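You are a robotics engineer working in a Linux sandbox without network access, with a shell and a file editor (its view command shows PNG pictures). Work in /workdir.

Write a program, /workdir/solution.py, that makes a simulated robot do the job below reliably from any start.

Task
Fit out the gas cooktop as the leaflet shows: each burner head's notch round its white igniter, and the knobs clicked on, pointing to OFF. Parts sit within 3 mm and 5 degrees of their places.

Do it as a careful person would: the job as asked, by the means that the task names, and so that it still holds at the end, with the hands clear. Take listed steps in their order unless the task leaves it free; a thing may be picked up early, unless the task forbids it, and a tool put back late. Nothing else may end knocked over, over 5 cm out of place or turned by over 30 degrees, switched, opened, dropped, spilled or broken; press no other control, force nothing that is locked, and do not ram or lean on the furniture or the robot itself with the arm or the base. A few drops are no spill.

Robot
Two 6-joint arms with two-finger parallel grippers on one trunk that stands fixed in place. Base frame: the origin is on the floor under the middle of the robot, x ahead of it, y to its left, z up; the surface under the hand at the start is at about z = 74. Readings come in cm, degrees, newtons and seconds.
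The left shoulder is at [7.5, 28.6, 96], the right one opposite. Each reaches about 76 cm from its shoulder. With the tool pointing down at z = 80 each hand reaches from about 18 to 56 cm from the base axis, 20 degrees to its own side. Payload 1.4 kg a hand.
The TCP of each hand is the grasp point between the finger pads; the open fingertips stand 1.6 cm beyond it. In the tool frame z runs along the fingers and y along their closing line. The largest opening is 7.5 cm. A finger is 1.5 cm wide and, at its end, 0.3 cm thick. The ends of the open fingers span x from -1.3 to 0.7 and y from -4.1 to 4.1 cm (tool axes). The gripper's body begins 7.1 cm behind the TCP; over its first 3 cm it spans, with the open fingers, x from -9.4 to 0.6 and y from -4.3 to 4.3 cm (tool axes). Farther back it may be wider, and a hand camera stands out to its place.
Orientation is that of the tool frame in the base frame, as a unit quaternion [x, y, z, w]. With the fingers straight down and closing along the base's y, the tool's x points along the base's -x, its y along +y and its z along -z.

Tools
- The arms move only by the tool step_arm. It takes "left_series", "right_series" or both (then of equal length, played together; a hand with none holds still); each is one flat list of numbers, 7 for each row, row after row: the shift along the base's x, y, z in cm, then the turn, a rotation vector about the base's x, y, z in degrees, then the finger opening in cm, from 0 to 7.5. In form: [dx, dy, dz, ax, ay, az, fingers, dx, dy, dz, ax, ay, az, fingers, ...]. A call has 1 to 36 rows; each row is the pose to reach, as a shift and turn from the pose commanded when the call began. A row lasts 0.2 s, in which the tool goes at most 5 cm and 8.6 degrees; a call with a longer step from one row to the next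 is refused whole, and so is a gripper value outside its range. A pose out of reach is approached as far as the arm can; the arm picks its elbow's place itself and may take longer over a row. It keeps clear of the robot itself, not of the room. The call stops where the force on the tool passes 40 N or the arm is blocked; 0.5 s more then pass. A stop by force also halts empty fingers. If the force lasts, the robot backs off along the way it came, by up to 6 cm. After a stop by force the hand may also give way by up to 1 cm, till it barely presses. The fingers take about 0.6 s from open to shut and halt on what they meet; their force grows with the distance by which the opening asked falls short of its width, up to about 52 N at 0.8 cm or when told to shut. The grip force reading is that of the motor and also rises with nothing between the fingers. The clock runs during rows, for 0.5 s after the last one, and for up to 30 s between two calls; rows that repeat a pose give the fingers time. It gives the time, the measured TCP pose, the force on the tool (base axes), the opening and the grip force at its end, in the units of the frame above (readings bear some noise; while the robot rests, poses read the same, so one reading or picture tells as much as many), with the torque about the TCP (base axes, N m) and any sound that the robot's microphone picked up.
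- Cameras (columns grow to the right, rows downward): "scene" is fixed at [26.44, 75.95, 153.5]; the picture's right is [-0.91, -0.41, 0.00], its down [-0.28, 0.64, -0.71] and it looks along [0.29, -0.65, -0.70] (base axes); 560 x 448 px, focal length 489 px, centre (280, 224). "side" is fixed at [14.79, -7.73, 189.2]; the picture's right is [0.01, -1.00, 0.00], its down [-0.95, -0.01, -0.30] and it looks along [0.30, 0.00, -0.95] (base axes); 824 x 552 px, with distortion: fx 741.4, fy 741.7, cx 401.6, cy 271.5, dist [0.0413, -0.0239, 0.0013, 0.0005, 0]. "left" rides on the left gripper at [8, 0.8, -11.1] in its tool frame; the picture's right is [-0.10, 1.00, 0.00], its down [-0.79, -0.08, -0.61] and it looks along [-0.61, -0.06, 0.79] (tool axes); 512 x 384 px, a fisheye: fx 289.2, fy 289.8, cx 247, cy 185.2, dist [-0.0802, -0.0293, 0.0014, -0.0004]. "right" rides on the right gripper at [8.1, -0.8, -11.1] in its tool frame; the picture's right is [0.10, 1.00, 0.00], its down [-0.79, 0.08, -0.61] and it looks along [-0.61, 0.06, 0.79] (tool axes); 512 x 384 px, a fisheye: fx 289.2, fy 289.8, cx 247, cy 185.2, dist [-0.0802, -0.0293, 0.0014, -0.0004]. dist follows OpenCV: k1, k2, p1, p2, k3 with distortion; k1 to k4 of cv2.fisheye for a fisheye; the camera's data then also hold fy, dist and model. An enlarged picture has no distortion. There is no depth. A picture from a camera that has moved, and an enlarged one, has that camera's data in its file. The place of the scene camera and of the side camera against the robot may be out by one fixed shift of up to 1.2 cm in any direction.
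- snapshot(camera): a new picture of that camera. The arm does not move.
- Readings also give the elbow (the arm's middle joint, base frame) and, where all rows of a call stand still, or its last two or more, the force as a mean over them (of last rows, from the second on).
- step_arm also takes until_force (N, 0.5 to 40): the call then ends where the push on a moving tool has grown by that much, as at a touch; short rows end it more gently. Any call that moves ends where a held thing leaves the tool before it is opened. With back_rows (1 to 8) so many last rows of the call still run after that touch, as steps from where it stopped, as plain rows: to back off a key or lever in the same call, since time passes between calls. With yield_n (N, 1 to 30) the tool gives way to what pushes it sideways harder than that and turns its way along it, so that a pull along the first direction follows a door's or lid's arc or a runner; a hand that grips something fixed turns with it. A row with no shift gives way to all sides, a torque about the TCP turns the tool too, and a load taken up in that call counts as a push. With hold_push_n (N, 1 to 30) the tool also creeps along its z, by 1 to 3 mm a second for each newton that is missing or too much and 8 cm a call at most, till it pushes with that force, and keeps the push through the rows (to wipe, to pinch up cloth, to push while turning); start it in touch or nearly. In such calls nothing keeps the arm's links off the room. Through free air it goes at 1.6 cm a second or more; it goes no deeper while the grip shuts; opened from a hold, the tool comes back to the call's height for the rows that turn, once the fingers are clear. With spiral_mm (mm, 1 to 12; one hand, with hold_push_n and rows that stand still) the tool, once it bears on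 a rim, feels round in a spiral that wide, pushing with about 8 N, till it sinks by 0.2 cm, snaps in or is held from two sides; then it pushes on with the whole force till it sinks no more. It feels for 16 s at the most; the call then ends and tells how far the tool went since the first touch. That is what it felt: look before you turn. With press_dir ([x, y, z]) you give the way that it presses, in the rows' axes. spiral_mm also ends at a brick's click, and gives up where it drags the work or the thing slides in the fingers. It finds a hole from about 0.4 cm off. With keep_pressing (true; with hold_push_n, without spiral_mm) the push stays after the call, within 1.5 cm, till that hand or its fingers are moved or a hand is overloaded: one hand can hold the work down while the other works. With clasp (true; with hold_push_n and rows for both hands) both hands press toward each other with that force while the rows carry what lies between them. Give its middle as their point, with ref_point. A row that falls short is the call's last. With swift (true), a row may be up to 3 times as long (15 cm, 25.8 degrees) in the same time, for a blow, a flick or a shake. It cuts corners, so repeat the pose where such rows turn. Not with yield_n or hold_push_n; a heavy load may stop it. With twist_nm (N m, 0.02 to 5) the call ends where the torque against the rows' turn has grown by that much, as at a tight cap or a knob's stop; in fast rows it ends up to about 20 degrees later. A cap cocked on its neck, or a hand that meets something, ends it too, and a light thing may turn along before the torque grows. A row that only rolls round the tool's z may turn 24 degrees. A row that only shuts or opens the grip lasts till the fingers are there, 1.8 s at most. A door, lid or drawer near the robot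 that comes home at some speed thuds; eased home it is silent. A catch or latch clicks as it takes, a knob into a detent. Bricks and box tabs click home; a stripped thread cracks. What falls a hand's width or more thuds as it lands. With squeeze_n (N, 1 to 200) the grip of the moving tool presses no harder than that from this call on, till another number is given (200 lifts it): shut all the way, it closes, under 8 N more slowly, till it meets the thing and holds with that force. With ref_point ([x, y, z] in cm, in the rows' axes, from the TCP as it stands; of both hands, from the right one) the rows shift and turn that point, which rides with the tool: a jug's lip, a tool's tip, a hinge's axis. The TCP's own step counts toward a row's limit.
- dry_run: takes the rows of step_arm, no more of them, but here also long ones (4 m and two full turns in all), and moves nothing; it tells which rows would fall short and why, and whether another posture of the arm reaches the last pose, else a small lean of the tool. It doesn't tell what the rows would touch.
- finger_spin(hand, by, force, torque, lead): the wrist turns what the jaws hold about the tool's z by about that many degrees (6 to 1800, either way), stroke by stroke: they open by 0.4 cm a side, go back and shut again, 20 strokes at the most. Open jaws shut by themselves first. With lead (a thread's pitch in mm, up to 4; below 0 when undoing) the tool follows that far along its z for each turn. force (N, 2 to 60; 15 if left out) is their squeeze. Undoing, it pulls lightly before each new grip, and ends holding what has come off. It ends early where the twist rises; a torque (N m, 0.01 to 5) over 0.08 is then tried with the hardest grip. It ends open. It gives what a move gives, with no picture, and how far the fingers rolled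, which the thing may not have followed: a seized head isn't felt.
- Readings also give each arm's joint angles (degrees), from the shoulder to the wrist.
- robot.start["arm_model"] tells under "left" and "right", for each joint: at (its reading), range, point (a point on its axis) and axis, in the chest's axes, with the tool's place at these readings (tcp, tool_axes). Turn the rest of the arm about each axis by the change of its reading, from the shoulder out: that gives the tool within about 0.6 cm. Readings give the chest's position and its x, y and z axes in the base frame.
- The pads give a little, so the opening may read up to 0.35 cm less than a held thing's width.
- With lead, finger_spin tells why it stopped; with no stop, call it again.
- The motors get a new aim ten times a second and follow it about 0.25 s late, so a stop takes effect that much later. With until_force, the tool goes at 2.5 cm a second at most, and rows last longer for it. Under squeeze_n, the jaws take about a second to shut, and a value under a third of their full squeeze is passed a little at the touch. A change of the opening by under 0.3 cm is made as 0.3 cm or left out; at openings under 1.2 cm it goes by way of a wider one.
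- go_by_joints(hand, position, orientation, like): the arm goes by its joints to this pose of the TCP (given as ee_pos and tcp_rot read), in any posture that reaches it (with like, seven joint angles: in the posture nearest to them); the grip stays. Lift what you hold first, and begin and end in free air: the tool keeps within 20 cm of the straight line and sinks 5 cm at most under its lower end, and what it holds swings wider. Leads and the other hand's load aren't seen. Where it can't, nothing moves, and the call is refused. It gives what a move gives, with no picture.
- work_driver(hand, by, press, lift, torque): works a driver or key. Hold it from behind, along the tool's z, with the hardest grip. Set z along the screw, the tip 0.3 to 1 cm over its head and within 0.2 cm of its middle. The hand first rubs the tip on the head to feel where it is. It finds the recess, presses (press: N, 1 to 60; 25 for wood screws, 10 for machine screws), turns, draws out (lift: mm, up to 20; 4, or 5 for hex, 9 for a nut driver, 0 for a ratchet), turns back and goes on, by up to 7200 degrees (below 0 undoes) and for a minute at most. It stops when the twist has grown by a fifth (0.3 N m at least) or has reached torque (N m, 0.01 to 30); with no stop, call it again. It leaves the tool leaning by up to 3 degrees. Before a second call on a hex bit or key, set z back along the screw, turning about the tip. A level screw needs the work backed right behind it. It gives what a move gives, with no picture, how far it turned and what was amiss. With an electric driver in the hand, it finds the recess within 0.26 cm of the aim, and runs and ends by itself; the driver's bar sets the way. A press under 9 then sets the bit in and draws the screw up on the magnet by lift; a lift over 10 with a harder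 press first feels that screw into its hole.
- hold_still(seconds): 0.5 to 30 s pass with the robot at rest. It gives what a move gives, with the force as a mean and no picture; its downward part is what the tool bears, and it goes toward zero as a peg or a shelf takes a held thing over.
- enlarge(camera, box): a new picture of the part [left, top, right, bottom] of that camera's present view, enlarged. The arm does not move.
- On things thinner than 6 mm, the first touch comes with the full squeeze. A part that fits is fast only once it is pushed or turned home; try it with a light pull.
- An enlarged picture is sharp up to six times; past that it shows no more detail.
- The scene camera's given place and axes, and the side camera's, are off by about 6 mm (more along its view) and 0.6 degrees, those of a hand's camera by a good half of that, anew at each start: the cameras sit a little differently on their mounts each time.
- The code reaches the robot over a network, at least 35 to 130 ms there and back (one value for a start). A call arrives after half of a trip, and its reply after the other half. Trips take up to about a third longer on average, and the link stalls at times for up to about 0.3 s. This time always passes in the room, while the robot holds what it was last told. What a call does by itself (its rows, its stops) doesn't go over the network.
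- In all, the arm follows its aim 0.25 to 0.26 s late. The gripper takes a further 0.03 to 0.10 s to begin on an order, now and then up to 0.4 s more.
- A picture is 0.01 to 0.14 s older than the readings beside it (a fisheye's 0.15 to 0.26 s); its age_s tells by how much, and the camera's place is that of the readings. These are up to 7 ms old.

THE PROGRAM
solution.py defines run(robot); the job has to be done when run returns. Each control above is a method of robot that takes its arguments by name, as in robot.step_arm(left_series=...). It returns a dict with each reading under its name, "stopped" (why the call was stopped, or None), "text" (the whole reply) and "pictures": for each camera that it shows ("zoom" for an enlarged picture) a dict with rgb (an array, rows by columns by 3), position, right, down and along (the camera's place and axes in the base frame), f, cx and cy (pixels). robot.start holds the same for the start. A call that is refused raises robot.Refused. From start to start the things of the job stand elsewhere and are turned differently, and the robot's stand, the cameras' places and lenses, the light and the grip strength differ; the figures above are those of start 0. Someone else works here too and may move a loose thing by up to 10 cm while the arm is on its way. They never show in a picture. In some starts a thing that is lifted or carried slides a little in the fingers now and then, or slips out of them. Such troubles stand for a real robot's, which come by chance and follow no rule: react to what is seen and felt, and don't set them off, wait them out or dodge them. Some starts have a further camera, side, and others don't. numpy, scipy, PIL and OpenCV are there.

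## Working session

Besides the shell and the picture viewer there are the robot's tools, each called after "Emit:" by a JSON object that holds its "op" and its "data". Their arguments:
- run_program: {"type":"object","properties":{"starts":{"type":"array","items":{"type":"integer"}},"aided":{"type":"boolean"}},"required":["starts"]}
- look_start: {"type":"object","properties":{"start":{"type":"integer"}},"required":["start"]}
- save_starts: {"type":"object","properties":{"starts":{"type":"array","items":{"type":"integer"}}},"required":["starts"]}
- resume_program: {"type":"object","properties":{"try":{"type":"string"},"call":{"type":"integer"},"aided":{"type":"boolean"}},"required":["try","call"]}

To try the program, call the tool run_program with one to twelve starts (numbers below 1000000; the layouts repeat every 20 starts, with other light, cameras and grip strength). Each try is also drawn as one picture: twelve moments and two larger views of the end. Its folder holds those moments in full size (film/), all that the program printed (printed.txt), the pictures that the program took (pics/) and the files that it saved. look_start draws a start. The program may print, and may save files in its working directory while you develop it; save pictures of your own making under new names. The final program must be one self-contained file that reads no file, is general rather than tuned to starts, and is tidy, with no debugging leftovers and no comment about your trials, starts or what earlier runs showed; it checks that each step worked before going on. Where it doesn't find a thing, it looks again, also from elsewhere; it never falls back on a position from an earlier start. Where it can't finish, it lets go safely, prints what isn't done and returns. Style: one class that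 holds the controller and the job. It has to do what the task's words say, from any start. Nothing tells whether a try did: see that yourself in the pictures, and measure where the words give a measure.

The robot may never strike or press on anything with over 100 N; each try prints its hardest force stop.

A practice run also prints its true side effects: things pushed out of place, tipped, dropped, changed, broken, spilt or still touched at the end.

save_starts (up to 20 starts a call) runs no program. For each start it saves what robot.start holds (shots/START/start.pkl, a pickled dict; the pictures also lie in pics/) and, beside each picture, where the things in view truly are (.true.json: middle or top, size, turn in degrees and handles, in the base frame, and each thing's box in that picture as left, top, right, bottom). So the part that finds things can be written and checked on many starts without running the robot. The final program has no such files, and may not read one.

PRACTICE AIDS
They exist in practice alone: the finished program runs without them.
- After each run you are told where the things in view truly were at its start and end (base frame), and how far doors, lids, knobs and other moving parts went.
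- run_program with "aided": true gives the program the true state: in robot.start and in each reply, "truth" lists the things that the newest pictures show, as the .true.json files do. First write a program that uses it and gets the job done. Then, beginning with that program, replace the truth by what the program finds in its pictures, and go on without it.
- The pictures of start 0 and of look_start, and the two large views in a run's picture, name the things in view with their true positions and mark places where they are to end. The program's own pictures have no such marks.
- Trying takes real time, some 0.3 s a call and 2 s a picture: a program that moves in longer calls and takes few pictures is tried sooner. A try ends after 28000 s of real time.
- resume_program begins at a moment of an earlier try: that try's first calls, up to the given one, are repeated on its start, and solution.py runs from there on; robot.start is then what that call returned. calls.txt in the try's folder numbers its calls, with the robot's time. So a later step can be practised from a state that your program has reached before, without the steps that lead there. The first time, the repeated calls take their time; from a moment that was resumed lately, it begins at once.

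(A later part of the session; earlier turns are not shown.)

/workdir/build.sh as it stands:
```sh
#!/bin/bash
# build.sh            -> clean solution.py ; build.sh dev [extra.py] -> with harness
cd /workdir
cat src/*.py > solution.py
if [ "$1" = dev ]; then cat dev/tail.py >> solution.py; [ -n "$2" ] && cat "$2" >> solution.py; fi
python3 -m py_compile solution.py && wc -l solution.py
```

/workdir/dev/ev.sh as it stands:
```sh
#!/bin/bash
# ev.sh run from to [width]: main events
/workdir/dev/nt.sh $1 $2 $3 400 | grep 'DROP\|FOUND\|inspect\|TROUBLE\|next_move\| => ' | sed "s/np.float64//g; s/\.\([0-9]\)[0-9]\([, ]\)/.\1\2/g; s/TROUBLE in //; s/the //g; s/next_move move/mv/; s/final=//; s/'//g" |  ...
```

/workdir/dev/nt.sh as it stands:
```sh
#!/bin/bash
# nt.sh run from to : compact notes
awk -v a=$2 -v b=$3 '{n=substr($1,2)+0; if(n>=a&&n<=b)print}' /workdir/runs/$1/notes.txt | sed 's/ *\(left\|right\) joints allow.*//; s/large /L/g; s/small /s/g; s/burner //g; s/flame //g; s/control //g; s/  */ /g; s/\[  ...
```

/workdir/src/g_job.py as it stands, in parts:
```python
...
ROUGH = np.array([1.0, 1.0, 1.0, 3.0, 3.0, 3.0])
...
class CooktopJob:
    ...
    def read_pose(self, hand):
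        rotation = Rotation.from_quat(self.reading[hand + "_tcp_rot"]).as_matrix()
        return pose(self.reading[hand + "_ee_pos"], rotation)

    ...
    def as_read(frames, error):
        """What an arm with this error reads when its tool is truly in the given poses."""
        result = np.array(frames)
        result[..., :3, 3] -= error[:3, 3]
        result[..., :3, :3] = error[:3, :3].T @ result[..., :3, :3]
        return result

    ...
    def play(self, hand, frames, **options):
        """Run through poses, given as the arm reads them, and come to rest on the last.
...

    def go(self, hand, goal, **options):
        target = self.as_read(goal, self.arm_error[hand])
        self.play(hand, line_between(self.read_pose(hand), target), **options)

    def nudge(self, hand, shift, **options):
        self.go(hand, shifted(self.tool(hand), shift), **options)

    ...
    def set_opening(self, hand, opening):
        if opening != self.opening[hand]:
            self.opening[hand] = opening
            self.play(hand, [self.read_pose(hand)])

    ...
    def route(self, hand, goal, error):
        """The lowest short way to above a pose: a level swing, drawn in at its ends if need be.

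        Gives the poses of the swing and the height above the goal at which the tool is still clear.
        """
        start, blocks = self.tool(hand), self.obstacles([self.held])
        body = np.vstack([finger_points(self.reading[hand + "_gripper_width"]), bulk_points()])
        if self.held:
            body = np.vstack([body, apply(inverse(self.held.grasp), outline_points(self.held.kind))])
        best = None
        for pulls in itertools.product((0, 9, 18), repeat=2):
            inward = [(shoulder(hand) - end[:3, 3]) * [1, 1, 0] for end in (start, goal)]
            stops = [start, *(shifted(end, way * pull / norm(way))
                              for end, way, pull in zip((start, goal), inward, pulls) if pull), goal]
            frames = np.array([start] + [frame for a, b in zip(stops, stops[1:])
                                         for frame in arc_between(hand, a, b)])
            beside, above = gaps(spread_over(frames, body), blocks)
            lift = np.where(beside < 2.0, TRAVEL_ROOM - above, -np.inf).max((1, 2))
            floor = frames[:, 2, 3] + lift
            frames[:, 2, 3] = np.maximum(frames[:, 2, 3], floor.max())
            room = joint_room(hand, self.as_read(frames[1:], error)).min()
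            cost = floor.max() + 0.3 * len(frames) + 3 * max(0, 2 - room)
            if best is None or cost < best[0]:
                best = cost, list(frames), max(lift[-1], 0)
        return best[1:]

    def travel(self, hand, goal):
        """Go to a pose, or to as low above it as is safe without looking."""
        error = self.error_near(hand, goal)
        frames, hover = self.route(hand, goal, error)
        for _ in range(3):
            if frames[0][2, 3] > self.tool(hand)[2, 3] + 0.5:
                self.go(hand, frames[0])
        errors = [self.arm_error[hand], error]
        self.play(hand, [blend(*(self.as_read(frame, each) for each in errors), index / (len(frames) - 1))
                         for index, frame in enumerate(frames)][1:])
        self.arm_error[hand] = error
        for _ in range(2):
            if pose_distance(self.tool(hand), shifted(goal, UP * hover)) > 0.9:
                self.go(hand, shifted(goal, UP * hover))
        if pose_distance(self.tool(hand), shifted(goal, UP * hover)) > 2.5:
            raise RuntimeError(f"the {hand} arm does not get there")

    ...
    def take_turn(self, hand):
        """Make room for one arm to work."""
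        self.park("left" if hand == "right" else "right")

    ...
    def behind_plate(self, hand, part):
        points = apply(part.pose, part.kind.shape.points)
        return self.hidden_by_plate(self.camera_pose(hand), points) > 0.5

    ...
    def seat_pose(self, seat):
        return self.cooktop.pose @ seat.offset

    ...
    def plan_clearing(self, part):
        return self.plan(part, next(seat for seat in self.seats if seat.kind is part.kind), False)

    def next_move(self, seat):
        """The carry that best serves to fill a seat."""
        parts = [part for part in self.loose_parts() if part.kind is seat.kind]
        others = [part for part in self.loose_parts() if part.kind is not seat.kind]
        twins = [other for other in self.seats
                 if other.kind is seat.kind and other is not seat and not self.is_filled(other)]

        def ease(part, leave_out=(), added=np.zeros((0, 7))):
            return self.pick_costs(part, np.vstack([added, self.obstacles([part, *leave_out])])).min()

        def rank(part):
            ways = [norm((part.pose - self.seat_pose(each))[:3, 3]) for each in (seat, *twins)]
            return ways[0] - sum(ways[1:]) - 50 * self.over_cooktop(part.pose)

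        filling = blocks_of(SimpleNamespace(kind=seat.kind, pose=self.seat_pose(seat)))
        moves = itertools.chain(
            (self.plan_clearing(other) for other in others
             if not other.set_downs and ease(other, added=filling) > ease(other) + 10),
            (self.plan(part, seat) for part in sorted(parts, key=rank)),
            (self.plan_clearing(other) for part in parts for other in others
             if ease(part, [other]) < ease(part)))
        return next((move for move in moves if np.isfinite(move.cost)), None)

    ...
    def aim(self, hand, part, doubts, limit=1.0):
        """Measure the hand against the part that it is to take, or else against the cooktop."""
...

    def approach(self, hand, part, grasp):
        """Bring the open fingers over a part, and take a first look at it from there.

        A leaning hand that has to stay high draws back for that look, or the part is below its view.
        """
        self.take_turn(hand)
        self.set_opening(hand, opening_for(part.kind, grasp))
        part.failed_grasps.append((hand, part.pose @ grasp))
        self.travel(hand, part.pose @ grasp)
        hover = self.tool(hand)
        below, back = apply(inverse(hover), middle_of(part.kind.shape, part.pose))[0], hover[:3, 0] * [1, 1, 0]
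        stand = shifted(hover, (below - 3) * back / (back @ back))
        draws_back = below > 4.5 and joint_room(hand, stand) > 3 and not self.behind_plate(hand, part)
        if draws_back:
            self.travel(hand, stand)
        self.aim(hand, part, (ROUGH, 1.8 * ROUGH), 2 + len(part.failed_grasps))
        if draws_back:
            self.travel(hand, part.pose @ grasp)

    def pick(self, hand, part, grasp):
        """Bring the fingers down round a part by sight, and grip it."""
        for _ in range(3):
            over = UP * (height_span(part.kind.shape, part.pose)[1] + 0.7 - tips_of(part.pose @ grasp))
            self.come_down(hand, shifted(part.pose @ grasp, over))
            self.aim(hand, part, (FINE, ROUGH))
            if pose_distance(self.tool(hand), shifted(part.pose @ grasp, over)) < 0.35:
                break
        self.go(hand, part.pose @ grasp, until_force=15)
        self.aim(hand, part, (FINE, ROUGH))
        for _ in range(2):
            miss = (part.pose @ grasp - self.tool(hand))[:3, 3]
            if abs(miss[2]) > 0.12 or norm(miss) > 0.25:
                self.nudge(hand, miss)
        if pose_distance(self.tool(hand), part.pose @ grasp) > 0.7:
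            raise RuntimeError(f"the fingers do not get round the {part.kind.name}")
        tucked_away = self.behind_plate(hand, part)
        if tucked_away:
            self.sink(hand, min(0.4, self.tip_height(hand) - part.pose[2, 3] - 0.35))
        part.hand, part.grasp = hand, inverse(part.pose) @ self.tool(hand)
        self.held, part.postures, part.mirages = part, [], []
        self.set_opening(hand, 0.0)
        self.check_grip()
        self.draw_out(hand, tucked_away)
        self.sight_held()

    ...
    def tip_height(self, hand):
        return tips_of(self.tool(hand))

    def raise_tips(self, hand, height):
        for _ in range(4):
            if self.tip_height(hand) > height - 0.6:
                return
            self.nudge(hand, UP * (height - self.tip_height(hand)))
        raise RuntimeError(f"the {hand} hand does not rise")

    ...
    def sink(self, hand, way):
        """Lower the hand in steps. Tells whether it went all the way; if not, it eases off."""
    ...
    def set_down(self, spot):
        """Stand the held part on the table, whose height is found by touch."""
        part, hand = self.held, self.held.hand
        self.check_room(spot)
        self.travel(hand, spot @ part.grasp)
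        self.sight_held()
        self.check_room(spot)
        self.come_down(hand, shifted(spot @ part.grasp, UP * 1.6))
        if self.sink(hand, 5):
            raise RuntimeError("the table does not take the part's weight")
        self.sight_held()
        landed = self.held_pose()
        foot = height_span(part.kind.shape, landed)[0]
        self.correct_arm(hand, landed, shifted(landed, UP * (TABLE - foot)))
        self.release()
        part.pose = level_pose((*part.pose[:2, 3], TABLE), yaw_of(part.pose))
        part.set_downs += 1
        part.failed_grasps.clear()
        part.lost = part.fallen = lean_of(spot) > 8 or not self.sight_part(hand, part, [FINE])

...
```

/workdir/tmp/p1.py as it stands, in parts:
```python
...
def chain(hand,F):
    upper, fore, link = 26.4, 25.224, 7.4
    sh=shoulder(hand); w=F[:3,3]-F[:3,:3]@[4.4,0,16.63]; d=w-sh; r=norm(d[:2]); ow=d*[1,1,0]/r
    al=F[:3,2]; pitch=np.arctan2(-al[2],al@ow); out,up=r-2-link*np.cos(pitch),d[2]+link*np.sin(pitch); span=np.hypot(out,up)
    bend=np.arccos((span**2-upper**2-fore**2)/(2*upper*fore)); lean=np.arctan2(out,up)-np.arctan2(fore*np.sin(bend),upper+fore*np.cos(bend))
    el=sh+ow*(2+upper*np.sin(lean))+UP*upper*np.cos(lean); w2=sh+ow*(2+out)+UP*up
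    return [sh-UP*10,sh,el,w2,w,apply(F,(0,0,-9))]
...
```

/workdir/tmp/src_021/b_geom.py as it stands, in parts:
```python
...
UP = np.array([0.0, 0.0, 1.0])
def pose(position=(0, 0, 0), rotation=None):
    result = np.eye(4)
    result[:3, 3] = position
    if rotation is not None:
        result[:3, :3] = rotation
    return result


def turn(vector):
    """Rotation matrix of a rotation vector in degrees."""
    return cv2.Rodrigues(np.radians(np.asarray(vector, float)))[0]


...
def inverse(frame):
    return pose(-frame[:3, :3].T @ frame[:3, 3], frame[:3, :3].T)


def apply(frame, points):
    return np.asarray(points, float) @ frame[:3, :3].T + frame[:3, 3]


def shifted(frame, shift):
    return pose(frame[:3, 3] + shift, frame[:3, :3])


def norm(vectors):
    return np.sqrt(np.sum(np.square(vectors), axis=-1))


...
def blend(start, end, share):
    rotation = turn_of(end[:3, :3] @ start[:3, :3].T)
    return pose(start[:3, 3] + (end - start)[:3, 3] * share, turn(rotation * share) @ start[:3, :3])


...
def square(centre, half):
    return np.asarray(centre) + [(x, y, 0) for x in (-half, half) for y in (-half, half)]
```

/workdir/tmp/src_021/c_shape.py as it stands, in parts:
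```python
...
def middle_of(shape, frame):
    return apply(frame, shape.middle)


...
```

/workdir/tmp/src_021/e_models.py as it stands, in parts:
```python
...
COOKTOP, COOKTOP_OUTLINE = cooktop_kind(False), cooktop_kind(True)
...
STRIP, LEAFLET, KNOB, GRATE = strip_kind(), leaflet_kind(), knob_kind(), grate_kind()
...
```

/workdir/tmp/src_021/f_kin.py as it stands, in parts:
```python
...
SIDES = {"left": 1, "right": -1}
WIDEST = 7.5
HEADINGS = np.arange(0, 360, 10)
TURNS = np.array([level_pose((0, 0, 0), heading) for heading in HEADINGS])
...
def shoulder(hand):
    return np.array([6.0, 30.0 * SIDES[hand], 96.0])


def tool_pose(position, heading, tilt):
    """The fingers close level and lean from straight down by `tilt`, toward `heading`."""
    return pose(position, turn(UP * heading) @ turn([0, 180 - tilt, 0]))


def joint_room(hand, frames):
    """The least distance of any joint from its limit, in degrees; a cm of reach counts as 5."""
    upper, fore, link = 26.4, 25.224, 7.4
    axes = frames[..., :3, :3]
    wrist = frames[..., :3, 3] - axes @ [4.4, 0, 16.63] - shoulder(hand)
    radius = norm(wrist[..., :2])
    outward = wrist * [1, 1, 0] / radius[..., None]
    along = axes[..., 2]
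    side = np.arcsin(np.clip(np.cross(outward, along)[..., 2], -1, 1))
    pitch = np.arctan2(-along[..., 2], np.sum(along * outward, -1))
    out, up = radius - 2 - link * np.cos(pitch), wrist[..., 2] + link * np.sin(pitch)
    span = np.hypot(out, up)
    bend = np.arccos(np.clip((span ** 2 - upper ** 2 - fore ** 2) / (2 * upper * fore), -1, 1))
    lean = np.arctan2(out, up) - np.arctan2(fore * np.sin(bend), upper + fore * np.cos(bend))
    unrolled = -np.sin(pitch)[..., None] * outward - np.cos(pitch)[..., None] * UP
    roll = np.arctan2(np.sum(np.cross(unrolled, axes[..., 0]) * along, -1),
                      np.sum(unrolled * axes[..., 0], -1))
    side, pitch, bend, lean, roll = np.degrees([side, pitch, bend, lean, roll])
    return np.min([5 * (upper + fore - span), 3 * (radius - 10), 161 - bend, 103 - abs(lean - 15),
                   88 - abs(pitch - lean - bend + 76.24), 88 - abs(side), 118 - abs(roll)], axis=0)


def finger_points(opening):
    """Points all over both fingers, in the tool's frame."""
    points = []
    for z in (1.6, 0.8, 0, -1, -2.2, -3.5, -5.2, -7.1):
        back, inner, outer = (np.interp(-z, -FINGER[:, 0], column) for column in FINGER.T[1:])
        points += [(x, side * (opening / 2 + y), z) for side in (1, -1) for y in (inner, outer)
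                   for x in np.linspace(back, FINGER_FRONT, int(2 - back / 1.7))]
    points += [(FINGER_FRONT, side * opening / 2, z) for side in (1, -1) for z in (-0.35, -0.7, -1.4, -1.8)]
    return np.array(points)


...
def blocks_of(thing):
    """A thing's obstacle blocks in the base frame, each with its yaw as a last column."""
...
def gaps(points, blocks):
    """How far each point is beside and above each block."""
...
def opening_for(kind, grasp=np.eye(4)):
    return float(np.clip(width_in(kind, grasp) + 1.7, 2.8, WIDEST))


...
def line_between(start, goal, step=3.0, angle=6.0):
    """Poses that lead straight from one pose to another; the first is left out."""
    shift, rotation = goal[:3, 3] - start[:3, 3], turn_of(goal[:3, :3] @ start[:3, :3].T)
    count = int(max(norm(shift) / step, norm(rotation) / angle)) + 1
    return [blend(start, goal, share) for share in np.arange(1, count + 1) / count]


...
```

```bash
cd /workdir && rm -rf tmp/src_023 && cp -r src tmp/src_023 && python3 - <<'E'
import re
p='src/f_kin.py'; s=open(p).read()
old=s[s.index('def joint_room('):s.index('def finger_points(')]
new='''def arm_plane(hand, frames):
    """The arm's level direction, the tool's pitch (rad) along it, and how far out and up the wrist is."""
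    along = frames[..., :3, 2]
    pivot = frames[..., :3, 3] - frames[..., :3, :3] @ [4.4, 0, 16.63] - shoulder(hand)
    radius = norm(pivot[..., :2])
    outward = pivot * [1, 1, 0] / radius[..., None]
    pitch = np.arctan2(-along[..., 2], np.sum(along * outward, -1))
    return outward, pitch, radius - 2 - WRIST * np.cos(pitch), pivot[..., 2] + WRIST * np.sin(pitch)


def joint_room(hand, frames):
    """The least distance of any joint from its limit, in degrees; a cm of reach counts as 5."""
    outward, pitch, out, up = arm_plane(hand, frames)
    across, along, span = frames[..., :3, 0], frames[..., :3, 2], np.hypot(out, up)
    side = np.arcsin(np.clip(np.cross(outward, along)[..., 2], -1, 1))
    bend = np.arccos(np.clip((span ** 2 - UPPER ** 2 - FORE ** 2) / (2 * UPPER * FORE), -1, 1))
    lean = np.arctan2(out, up) - np.arctan2(FORE * np.sin(bend), UPPER + FORE * np.cos(bend))
    unrolled = -np.sin(pitch)[..., None] * outward - np.cos(pitch)[..., None] * UP
    roll = np.arctan2(np.sum(np.cross(unrolled, across) * along, -1), np.sum(unrolled * across, -1))
    near = out + WRIST * np.cos(pitch) - 8
    side, pitch, bend, lean, roll = np.degrees([side, pitch, bend, lean, roll])
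    return np.min([5 * (UPPER + FORE - span), 3 * near, 161 - bend, 103 - abs(lean - 15),
                   88 - abs(pitch - lean - bend + 76.24), 88 - abs(side), 118 - abs(roll)], axis=0)


def within_reach(hand, frame):
    """The pose, moved in or out as far as it takes to keep the elbow from straightening or folding up."""
    outward, _, out, up = arm_plane(hand, frame)
    least, most = np.sqrt(np.maximum(np.square([11, UPPER + FORE - 0.8]) - up ** 2, 0))
    return shifted(frame, outward * (np.clip(out, least, most) - out))


'''
s=s.replace(old,new).replace('WIDEST = 7.5\n','UPPER, FORE, WRIST = 26.4, 25.224, 7.4    # lengths of the links\nWIDEST = 7.5\n')
open(p,'w').write(s)

p='src/g_job.py'; s=open(p).read()
def rep(a,b):
    global s
    assert s.count(a)==1,(s.count(a),a); s=s.replace(a,b)
rep('''    def go(self, hand, goal, **options):
        target = self.as_read(goal, self.arm_error[hand])
        self.play(hand, line_between(self.read_pose(hand), target), **options)
''','''    def roam(self, hand, frames):
        """As `play`, for moves in free air, where a pose may be given up to spare the elbow."""
        frames = [self.read_pose(hand), *(within_reach(hand, frame) for frame in frames)]
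        self.play(hand, [row for start, end in zip(frames, frames[1:])
                         for row in line_between(start, end, 4.5, 8)])

    def way_to(self, hand, goal):
        return line_between(self.read_pose(hand), self.as_read(goal, self.arm_error[hand]))

    def go(self, hand, goal, **options):
        self.play(hand, self.way_to(hand, goal), **options)
''')
rep('itertools.product((0, 9, 18), repeat=2)','itertools.product((0, 9, 18, -9), repeat=2)')
rep('a level swing, drawn in at its ends if need be.','a level swing, drawn in or out at its ends.')
rep('''                self.go(hand, frames[0])
        errors = [self.arm_error[hand], error]
        self.play(hand, [blend(''','''                self.roam(hand, self.way_to(hand, frames[0]))
        errors = [self.arm_error[hand], error]
        self.roam(hand, [blend(''')
rep('''                self.go(hand, shifted(goal, UP * hover))
''','''                self.roam(hand, self.way_to(hand, shifted(goal, UP * hover)))
''')
rep('''            self.nudge(hand, UP * (height - self.tip_height(hand)))
''','''            goal = shifted(self.tool(hand), UP * (height - self.tip_height(hand)))
            self.roam(hand, self.way_to(hand, goal))
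''')
old=s[s.index('    def approach(self'):s.index('    def pick(self')]
rep(old,'''    def vantages(self, hand, part):
        """Poses, drawn back or leaning less, that bring a part in from below the hand camera's view."""
        tool = self.tool(hand)
        below, _, ahead = apply(inverse(tool), middle_of(part.kind.shape, part.pose))
        if below < 4.5 or self.behind_plate(hand, part):
            return []
        back = tool[:3, 0] * [1, 1, 0]
        nod = np.degrees(np.arctan2(below, ahead) - np.arcsin(3 / np.hypot(below, ahead)))
        frames = shifted(tool, (below - 3) * back / (back @ back)), tool @ pose(rotation=turn([0, nod, 0]))
        return [frame for frame in frames if joint_room(hand, frame) > 3]

    def approach(self, hand, part, grasp):
        """Bring the open fingers over a part, and take a first look at it."""
        self.take_turn(hand)
        self.set_opening(hand, opening_for(part.kind, grasp))
        part.failed_grasps.append((hand, part.pose @ grasp))
        self.travel(hand, part.pose @ grasp)
        vantages = self.vantages(hand, part)
        if vantages:
            self.travel(hand, vantages[0])
        self.aim(hand, part, (ROUGH, 1.8 * ROUGH), 2 + len(part.failed_grasps))
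        if vantages:
            self.travel(hand, part.pose @ grasp)

''')
rep('if self.sink(hand, 5):','if self.sink(hand, 8):')
rep('''        filling = blocks_of(SimpleNamespace(kind=seat.kind, pose=self.seat_pose(seat)))
        moves = itertools.chain(
            (self.plan_clearing(other) for other in others
             if not other.set_downs and ease(other, added=filling) > ease(other) + 10),
''','''        def gets_walled_in(part):
            filling = blocks_of(SimpleNamespace(kind=seat.kind, pose=self.seat_pose(seat)))
            return (gaps(part.pose[:3, 3], filling)[0].min() < 5
                    or ease(part, added=filling) > ease(part) + 10)

        moves = itertools.chain(
            (self.plan_clearing(other) for other in others if not other.set_downs and gets_walled_in(other)),
''')
open(p,'w').write(s)
E
cat > tmp/t3.py <<'E'
exec(open('/workdir/dev/env.py').read())
print(GRATE.blocks, COOKTOP.blocks[0])
new=joint_room; g={}
for f in 'a_head b_geom c_shape d_vision e_models f_kin'.split(): exec(open(f'/workdir/tmp/src_023/{f}.py').read(),g)
r=np.random.default_rng(0)
F=np.array([tool_pose((r.uniform(20,75),r.uniform(-50,50),r.uniform(75,100)),r.uniform(-180,180),r.uniform(-40,65)) for _ in range(3000)])
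print(abs(new('left',F)-g['joint_room']('left',F)).max())
G=np.array([within_reach('left',f) for f in F]); o,p,out,up=arm_plane('left',G); print(np.percentile(np.hypot(out,up),[0,0.5,100]))
ok=new('left',F)>5.6; print(ok.sum(),abs(G-F)[ok].max())
E
python3 tmp/t3.py
```

```text
[[0.  0.  7.8 7.8 0.  1.8]
 [0.  0.  7.8 0.3 0.  5.8]
 [0.  0.  0.3 7.8 0.  5.8]] [-3.    0.   12.05 19.95  0.    0.  ]
5.329070518200751e-15
[11.   13.53 50.82]
637 0.0
```

```bash
cd /workdir && sed -i 's/filling)\[0\].min() < 5$/filling)[0].min() < 6/' src/g_job.py && ./build.sh dev && python3 -c "import solution"
```

```text
2244 solution.py
```

Emit:
{"op": "run_program", "data": {"starts": [402,403,305,222], "aided": true}}

```text
start 402: the program ran to its end; ended at 3476 s after 1748 calls; force stops 0; side effects: none; picture: runs/025_start402/film.png
truly, at the start (base frame, cm): large burner head middle [35.1, 22.7, 75.2], turned 69.0 degrees; large flame ring middle [34.1, 5.8, 74.7], turned -45.0 degrees; large burner cap middle [30.6, -35.0, 74.7], turned 9.0 degrees; burner grate middle [65.0, 34.7, 76.9], turned 96.0 degrees; small burner head middle [32.0, 41.1, 75.2], turned 80.0 degrees; small flame ring middle [63.1, -28.6, 74.7], turned 81.0 degrees; small burner cap middle [30.4, -15.7, 74.7], turned -138.0 degrees; burner grate middle [77.9, -31.8, 76.9], turned -6.0 degrees; control knob middle [68.9, 18.8, 75.2], turned -155.0 degrees; control knob middle [34.8, 30.7, 75.2], turned -88.0 degrees
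truly, at the end (base frame, cm): large burner head middle [57.6, 13.0, 78.9], turned -89.0 degrees; large flame ring middle [57.6, 13.0, 80.3], turned 145.0 degrees; large burner cap middle [57.6, 13.0, 81.1], turned 48.0 degrees; burner grate middle [57.6, 13.0, 80.5], turned 90.0 degrees; small burner head middle [57.6, -7.0, 78.9], turned -90.0 degrees; small flame ring middle [57.5, -7.0, 80.3], turned 100.0 degrees; small burner cap middle [57.6, -7.0, 81.1], turned 171.0 degrees; burner grate middle [57.5, -7.0, 80.5], turned 0.0 degrees; control knob middle [59.9, 17.7, 79.4], turned -133.0 degrees; control knob middle [45.2, 7.5, 78.9], turned -89.0 degrees
Trouble: the left arm was stopped: stopped in row 7 (left hand): the held thing left the tool; the commanded pose is now the measured one
Trouble: forced drop
Trouble: the large burner cap is not where it was
Trouble: forced drop
Trouble: the right arm was stopped: stopped in row 7 (right hand): the held thing left the tool; the commanded pose is now the measured one
Trouble: forced drop
Trouble: forced drop
Trouble: the control knob is turned otherwise than it seemed
Trouble: the control knob is turned otherwise than it seemed
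Trouble: the control knob is not in the fingers
Trouble: forced drop
Trouble: it is not seen how the control knob is turned
Trouble: no control knob is within reach for the small burner's stem
Trouble: no control knob is within reach for the small burner's stem
Trouble: no control knob is within reach for the small burner's stem
Trouble: no control knob is within reach for the small burner's stem
Trouble: no control knob is within reach for the small burner's stem
Trouble: no control knob is within reach for the small burner's stem
Not done: the small burner's stem has no control knob.

start 403: the program ran to its end; ended at 1170 s after 723 calls; force stops 0; side effects: none; picture: runs/025_start403/film.png
truly, at the start (base frame, cm): large burner head middle [36.6, 14.0, 75.2], turned 34.0 degrees; large flame ring middle [37.7, -27.0, 74.7], turned 99.0 degrees; large burner cap middle [60.4, -14.5, 74.7], turned -36.0 degrees; burner grate middle [65.0, 56.7, 76.9], turned 61.0 degrees; small burner head middle [27.4, 47.8, 75.2], turned 35.0 degrees; small flame ring middle [37.0, -4.6, 74.7], turned -30.0 degrees; small burner cap middle [48.8, -16.8, 74.7], turned 121.0 degrees; burner grate middle [59.9, -31.6, 76.9], turned 86.0 degrees; control knob middle [41.7, 49.6, 75.2], turned 71.0 degrees; control knob middle [28.6, 21.1, 75.2], turned 54.0 degrees
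truly, at the end (base frame, cm): large burner head middle [57.5, 23.0, 78.9], turned -90.0 degrees; large flame ring middle [57.5, 23.0, 80.3], turned 129.0 degrees; large burner cap middle [57.5, 23.0, 81.1], turned -33.0 degrees; burner grate middle [57.7, 23.0, 80.5], turned 0.0 degrees; small burner head middle [57.5, 2.9, 78.9], turned -90.0 degrees; small flame ring middle [57.5, 2.9, 80.3], turned -40.0 degrees; small burner cap middle [57.6, 3.0, 81.1], turned -125.0 degrees; burner grate middle [57.6, 3.1, 80.5], turned 90.0 degrees; control knob middle [45.2, 8.5, 78.9], turned -90.0 degrees; control knob middle [45.2, 17.5, 78.9], turned -90.0 degrees
Trouble: forced drop
Trouble: the left hand does not rise
Trouble: the left arm does not get there
Trouble: the small burner head is not where it was
Trouble: forced drop
Trouble: forced drop
Trouble: forced drop
Trouble: forced drop
Trouble: forced drop
Trouble: forced drop
Trouble: the left arm was stopped: stopped in row 10 (left hand): the held thing left the tool; the commanded pose is now the measured one

start 305: the program ran to its end; ended at 767 s after 486 calls; force stops 0; side effects: none; picture: runs/025_start305/film.png
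truly, at the start (base frame, cm): large burner head middle [53.4, 35.0, 75.3], turned 54.0 degrees; large flame ring middle [52.2, -41.3, 74.7], turned -83.0 degrees; large burner cap middle [43.8, -36.2, 74.7], turned -99.0 degrees; burner grate middle [75.9, 40.6, 76.9], turned 129.0 degrees; small burner head middle [34.0, 19.8, 75.2], turned -18.0 degrees; small flame ring middle [68.4, -23.0, 74.7], turned -173.0 degrees; small burner cap middle [42.4, -11.0, 74.7], turned 30.0 degrees; burner grate middle [76.7, -36.4, 76.9], turned 15.0 degrees; control knob middle [69.4, 26.1, 75.2], turned -93.0 degrees; control knob middle [40.6, 23.5, 75.2], turned -11.0 degrees
truly, at the end (base frame, cm): large burner head middle [62.5, 12.9, 78.9], turned -90.0 degrees; large flame ring middle [62.6, 12.9, 80.3], turned 35.0 degrees; large burner cap middle [62.6, 12.9, 81.1], turned 9.0 degrees; burner grate middle [62.6, 12.9, 80.5], turned 90.0 degrees; small burner head middle [62.5, -7.0, 78.9], turned -90.0 degrees; small flame ring middle [62.5, -7.0, 80.3], turned -164.0 degrees; small burner cap middle [62.5, -7.0, 81.1], turned 69.0 degrees; burner grate middle [62.6, -7.0, 80.5], turned 0.0 degrees; control knob middle [50.2, 7.5, 78.9], turned -90.0 degrees; control knob middle [50.2, -1.5, 78.9], turned -90.0 degrees

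start 222: the program ran to its end; ended at 673 s after 449 calls; force stops 0; side effects: none; picture: runs/025_start222/film.png
truly, at the start (base frame, cm): large burner head middle [35.1, 22.7, 75.2], turned 69.0 degrees; large flame ring middle [34.1, 5.8, 74.7], turned -45.0 degrees; large burner cap middle [30.6, -35.0, 74.7], turned 9.0 degrees; burner grate middle [65.0, 34.7, 76.9], turned 96.0 degrees; small burner head middle [32.0, 41.1, 75.2], turned 80.0 degrees; small flame ring middle [63.1, -28.6, 74.7], turned 81.0 degrees; small burner cap middle [30.4, -15.7, 74.7], turned -138.0 degrees; burner grate middle [77.9, -31.9, 76.9], turned -6.0 degrees; control knob middle [68.9, 18.7, 75.2], turned -155.0 degrees; control knob middle [34.8, 30.6, 75.2], turned -88.0 degrees
truly, at the end (base frame, cm): large burner head middle [57.6, 13.0, 78.9], turned -90.0 degrees; large flame ring middle [57.6, 13.0, 80.3], turned 31.0 degrees; large burner cap middle [57.6, 13.1, 81.1], turned 120.0 degrees; burner grate middle [57.5, 13.1, 80.5], turned 90.0 degrees; small burner head middle [57.6, -7.0, 78.9], turned -90.0 degrees; small flame ring middle [57.6, -7.0, 80.3], turned 98.0 degrees; small burner cap middle [57.5, -7.0, 81.1], turned 143.0 degrees; burner grate middle [57.6, -7.0, 80.5], turned 0.0 degrees; control knob middle [45.2, -1.5, 78.9], turned -90.0 degrees; control knob middle [45.2, 7.5, 78.9], turned -91.0 degrees
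Trouble: the right arm was stopped: stopped in row 7 (right hand): the held thing left the tool; the commanded pose is now the measured one
```

```bash
cd /workdir && dev/ev.sh 025_start402 380 1000 150 | grep -v 'cap\|ring' | head -50; dev/ev.sh 025_start403 50 110 150
```

```text
[383] mv 2.9 left T(40.9,-21.7,75.9 h-70.0 t45.0) -> T(55.4,13.6,82.3 h-19.8 t45.0) True
[416] mv 1.2 right T(29.2,-16.0,76.0 h100.0 t35.0) -> T(55.7,-6.8,82.4 h20.2 t35.0) True
[433] !! insert forced drop 
[439] mv 50.0 right T(31.5,-18.1,75.7 h90.0 t50.0) -> T(35.8,-31.0,77.0 h-100.0 t42.5) False
[443] inspect -> T(31.5,-17.3,75.4 h-0.0 t0.3) truth[-1.1 1.6 -0.01] y-48 l0
[468] mv 1.1 right T(36.2,-33.3,76.0 h61.9 t35.0) -> T(55.7,-6.8,82.4 h20.2 t35.0) True
[492] mv 24.4 left T(67.0,19.2,77.2 h-4.5 t40.0) -> T(35.5,11.7,77.2 h30.0 t40.0) False
[515] DROP knob tumble 91 (56.7,21.6,85.2 y43.4 l90.4)
[519] !! set_down forced drop 
[532] FOUND scene knob (57.2,20.8,79.4 y106.2 l90.0) truth[12.0 -3.2 -4.2 ] y-65 l0
[532] mv 16.8 left T(56.4,23.5,80.4 h106.1 t35.0) -> T(50.9,29.6,76.7 h20.0 t55.0) False
[536] !! approach knob is turned otherwise than it seemed 
[537] mv 22.6 left T(56.4,22.7,79.8 h-72.4 t62.6) -> T(35.8,11.8,76.1 h-120.0 t24.0) False
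[541] !! approach knob is turned otherwise than it seemed 
[542] mv 25.0 left T(56.4,23.3,80.5 h106.1 t34.2) -> T(50.9,29.6,76.7 h20.0 t55.0) False
[554] !! pick knob is not in fingers 
[561] FOUND scene knob (57.8,19.0,79.5 y19.7 l96.0) truth[1.2 -0.3 0.03] y-39 l96
[561] mv 0.9 left T(60.7,34.8,80.2 h6.3 t35.0) -> T(53.2,13.3,83.8 h0.2 t35.0) True
[586] => [(grate, (56.3,13.3,77.5 y0.4 l0.2), True, truth[1.2 -0.3 0.13] y-180 l0)]
[599] mv 4.6 right T(73.3,-31.0,79.8 h-6.2 t60.0) -> T(52.7,-6.6,83.4 h0.2 t60.0) True
[627] => [(grate, (56.3,-6.6,77.6 y90.1 l0.1), True, truth[1.1 -0.3 0.02] y90 l0)]
[640] FOUND scene knob (57.5,18.6,79.5 y36.0 l97.2) truth[1.2 -0.3 0. ] y-43 l96
[640] mv 1.0 left T(33.2,31.2,76.0 h-67.1 t15.0) -> T(43.8,8.0,79.7 h-69.8 t15.0) True
[654] DROP knob route (44.0,7.7,81.8 y0.1 l0.4)
[658] !! insert forced drop 
[664] FOUND scene knob T(45.3,12.5,80.0 h0.0 t0.5) truth[1.2 -0.2 -0.02] y108 l180
[664] mv 46.8 right T(44.5,12.2,80.0 h20.0 t55.0) -> T(35.7,-31.3,76.6 h-100.0 t42.5) False
[694] => [(knob, (35.9,-30.9,74.0 y-79.6 l0.0), False, truth[1.9 1.7 0.58] y80 l90)]
[702] FOUND scene knob (36.4,-30.1,75.8 y75.8 l90.3) truth[1.1 -0.2 0. ] y80 l90
[702] mv 28.8 right T(36.7,-28.3,76.7 h80.2 t40.5) -> T(42.9,7.7,79.5 h0.2 t50.0) True
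[717] !! insert it is not seen how knob is turned 
[732] => [(knob, (36.2,6.5,74.0 y166.6 l2.6), False, truth[1.0 -0.6 -0.02] y165 l0)]
[735] mv 1.9 left T(36.3,6.6,76.0 h-133.4 t2.6) -> T(43.8,7.6,79.7 h60.2 t5.0) True
[771] => [(knob, (43.9,7.7,77.6 y0.6 l1.0), True, truth[1.2 -0.2 0.06] y1 l0)]
[772] !! carry no knob is within reach for sburners stem 
[956] FOUND right knob (66.2,11.4,75.1 y43.0 l42.6) truth[-7.1 6.2 3.32] y-43 l96
[956] !! carry no knob is within reach for sburners stem 
[60] DROP Lhead tumble 92 (29.1,18.0,84.2 y125.8 l91.2)
[64] !! insert forced drop 
[75] !! travel left arm does not get there 
[79] FOUND scene Lhead (29.3,13.4,74.0 y132.1 l0.0) truth[-0.0 -0.6 -0.05] y133 l0
[79] mv 4.1 left T(29.3,13.4,76.3 h12.1 t0.0) -> T(57.8,23.5,79.9 h-120.4 t0.0) True
[83] inspect -> (29.3,13.4,74.0 y132.1 l0.0) truth[-0.0 -0.6 -0.05] y133 l0
[105] => [(Lhead, (57.7,23.5,77.7 y-0.5 l0.2), True, truth[-0.2 -0.5 -0.06] y0 l0)]
[106] mv 1.2 left T(27.9,47.9,76.3 h105.0 t35.0) -> T(57.0,3.6,80.0 h-20.4 t35.0) True
```

View /workdir/runs/025_start402/film.png

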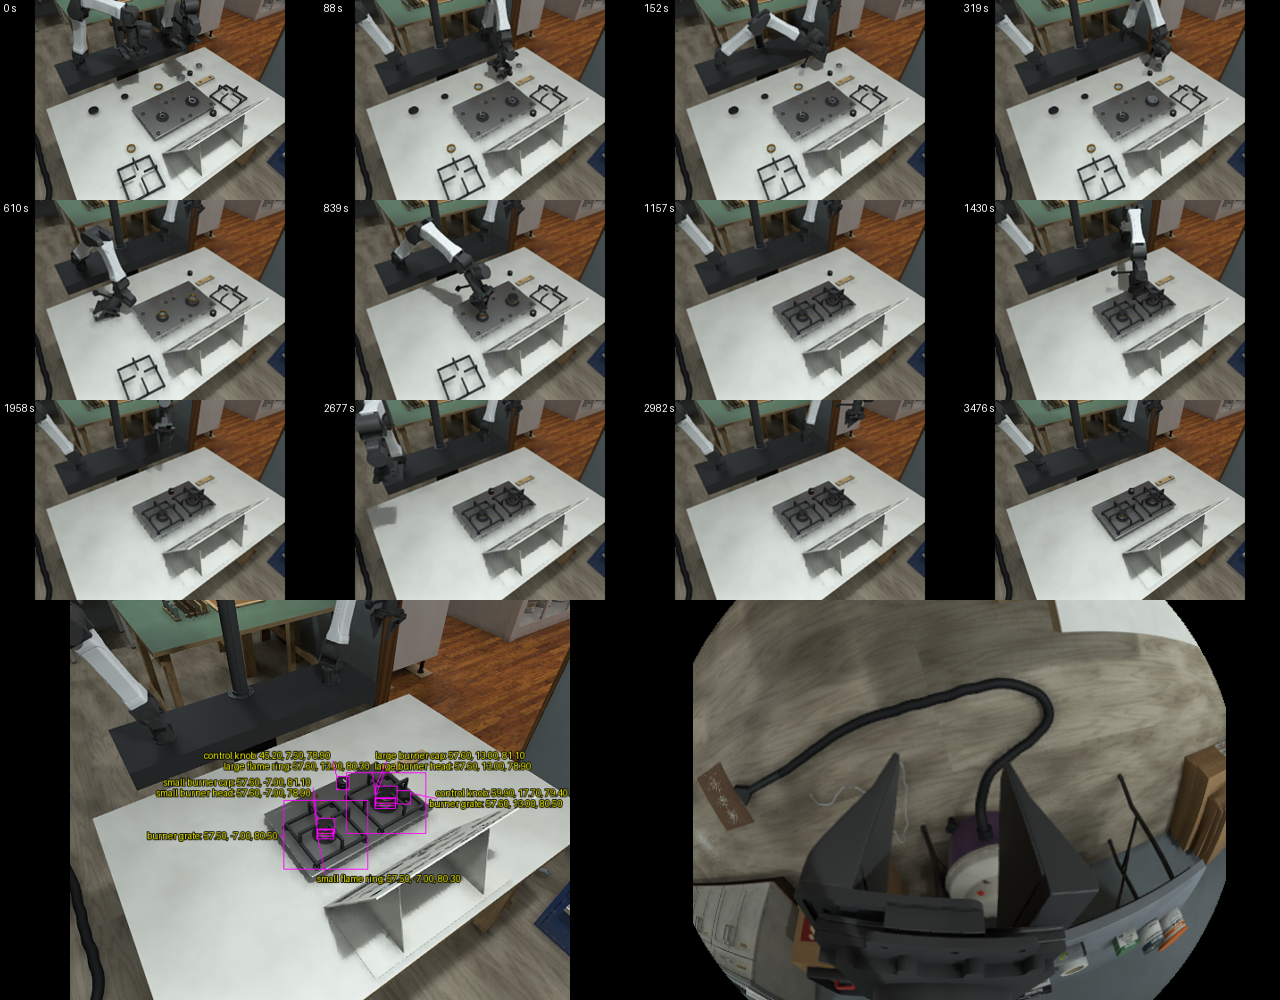

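```bash
cd /workdir && dev/nt.sh 025_start403 57 77 250 | grep -v 'find ' | head -28
```

```text
[57] ~l n2 d[0. 0. 0.] r0.0 got[0.01 0. -0.11] F[-0.7 0.9 2.5] w5.47/57.8 
[58] held (36.75,14.59,74.00 y123.5 l0.1) in tool [0.66 -0.04 2.19] [-0.35 0. -0.94] truth[-0.14 -0.59 0.05] y124 l0
[58] insert Lhead (57.76,23.48,77.67 y-0.4 l0.0)
[58] travel left T(30.00,20.22,84.50 h66.2 t71.7)
[59] ~l n4 d[0. 0. 6.92] r0.0 got[-0.02 0.13 6.76] F[0.3 -0.3 -0.8] w5.47/58.2 
[60] ~l n17 d[-6.63 5.61 1.46] r91.9 got[-6.57 5.52 1.32] F[-0.5 0.4 0. ] w5.47/58.3 
[60] DROP Lhead tumble 92 (29.17,18.03,84.27 y125.8 l91.2)
[61] ~l n2 d[0. 0. 0.] r0.0 got[-0.05 0.02 0.06] F[-0.8 0.3 0.3] w7.49/0.1 heard: thud
[62] ~l n4 d[0. 0. 0.] r0.0 got[0. 0. 0.] F[-1. -1. 0.6] w7.49/0.0 
[63] ~l n5 d[0. 0. 2.] r0.0 got[-0.03 0. 2.01] F[-1.2 -0.8 0.3] w7.49/0.0 
[64] ~l n5 d[0. 0. 0.] r0.0 got[-0.08 0.02 0.09] F[-0.1 0.3 -1.3] w0.0/44.3 
[64] !! TROUBLE in insert forced drop 
[64] recover
[64] give_up_held
[65] ~l n7 d[0. 0. 8.41] r0.0 got[0.41 -0.09 6.25] F[1.5 -0.3 -2.1] w0.0/44.8 left hand out of reach, approached as far as the arm can: row 3 (row 3: joint 4 at its end (1 is at the shoulder); short by 1.1 cm and 0.0 degrees)
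[66] ~l n5 d[0. 0. 1.89] r0.0 got[-0.01 -0.11 0.2 ] F[0.4 0.2 -1.2] w0.0/44.1 left hand out of reach, approached as far as the arm can: row 1 (row 1: joint 4 at its end (1 is at the shoulder); short by 1.6 cm and 0.0 degrees)
[67] ~l n5 d[0. 0. 1.68] r0.0 got[-0.07 -0.08 0.39] F[0.4 0.2 -0.8] w0.0/44.0 left hand out of reach, approached as far as the arm can: row 1 (row 1: joint 4 at its end (1 is at the shoulder); short by 1.4 cm and 0.0 degrees)
[68] ~l n5 d[0. 0. 1.26] r0.0 got[-0.02 -0.09 0.49] F[-0.3 0. -1.1] w0.0/44.5 left hand out of reach, approached as far as the arm can: row 1 (row 1: joint 4 at its end (1 is at the shoulder); short by 0.8 cm and 0.0 degrees)
[68] check_table
[69] unconfirmed [('Lhead', '(29.02,18.07,86.45 y127.0 l91.7)', True)]
[69] travel left T(-4.00,60.00,94.00 h108.0 t0.0)
[70] ~l n5 d[0. 0. 0.87] r0.0 got[-0.05 -0.1 0.17] F[0.3 0.1 -1. ] w0.0/44.4 left hand out of reach, approached as far as the arm can: row 1 (row 1: joint 4 at its end (1 is at the shoulder); short by 0.6 cm and 0.0 degrees)
[71] ~l n5 d[0.05 0.1 0.7 ] r0.3 got[-0.1 0.02 0.34] F[0.9 0. -1.2] w0.0/44.3 left hand out of reach, approached as far as the arm can: row 1 (row 1: joint 4 at its end (1 is at the shoulder); short by 0.5 cm and 0.0 degrees)
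[72] ~l n28 d[-33.62 38.14 1.67] r79.3 got[-1. 0.35 0.24] F[0.4 -0.4 -2. ] w0.0/44.7 left hand out of reach, approached as far as the arm can: row 1 (row 1: joint 4 at its end (1 is at the shoulder); short by 1.0 cm and 0.0 degrees)
[73] ~l n5 d[-0.83 2.45 0.05] r0.0 got[-0.32 0.66 -0.18] F[0.4 -0.6 -0.7] w0.0/44.6 left hand out of reach, approached as far as the arm can: row 1 (row 1: joint 4 at its end (1 is at the shoulder); short by 1.8 cm and 0.0 degrees)
[74] ~l n22 d[-33.13 39.59 0.94] r78.9 got[-8.86 10.39 0.72] F[0.5 0.9 -0.1] w0.0/44.9 left hand out of reach, approached as far as the arm can: row 5 (row 5: joint 4 at its end (1 is at the shoulder); short by 1.0 cm and 1.0 degrees)
[75] ~l n17 d[-24.27 29.2 0.22] r57.9 got[-0.56 0.66 -0.06] F[0.5 -0.3 -0.7] w0.0/44.5 left hand out of reach, approached as far as the arm can: row 1 (row 1: joint 4 at its end (1 is at the shoulder); short by 2.0 cm and 3.0 degrees)
[75] !! TROUBLE in travel the left arm does not get there 
```

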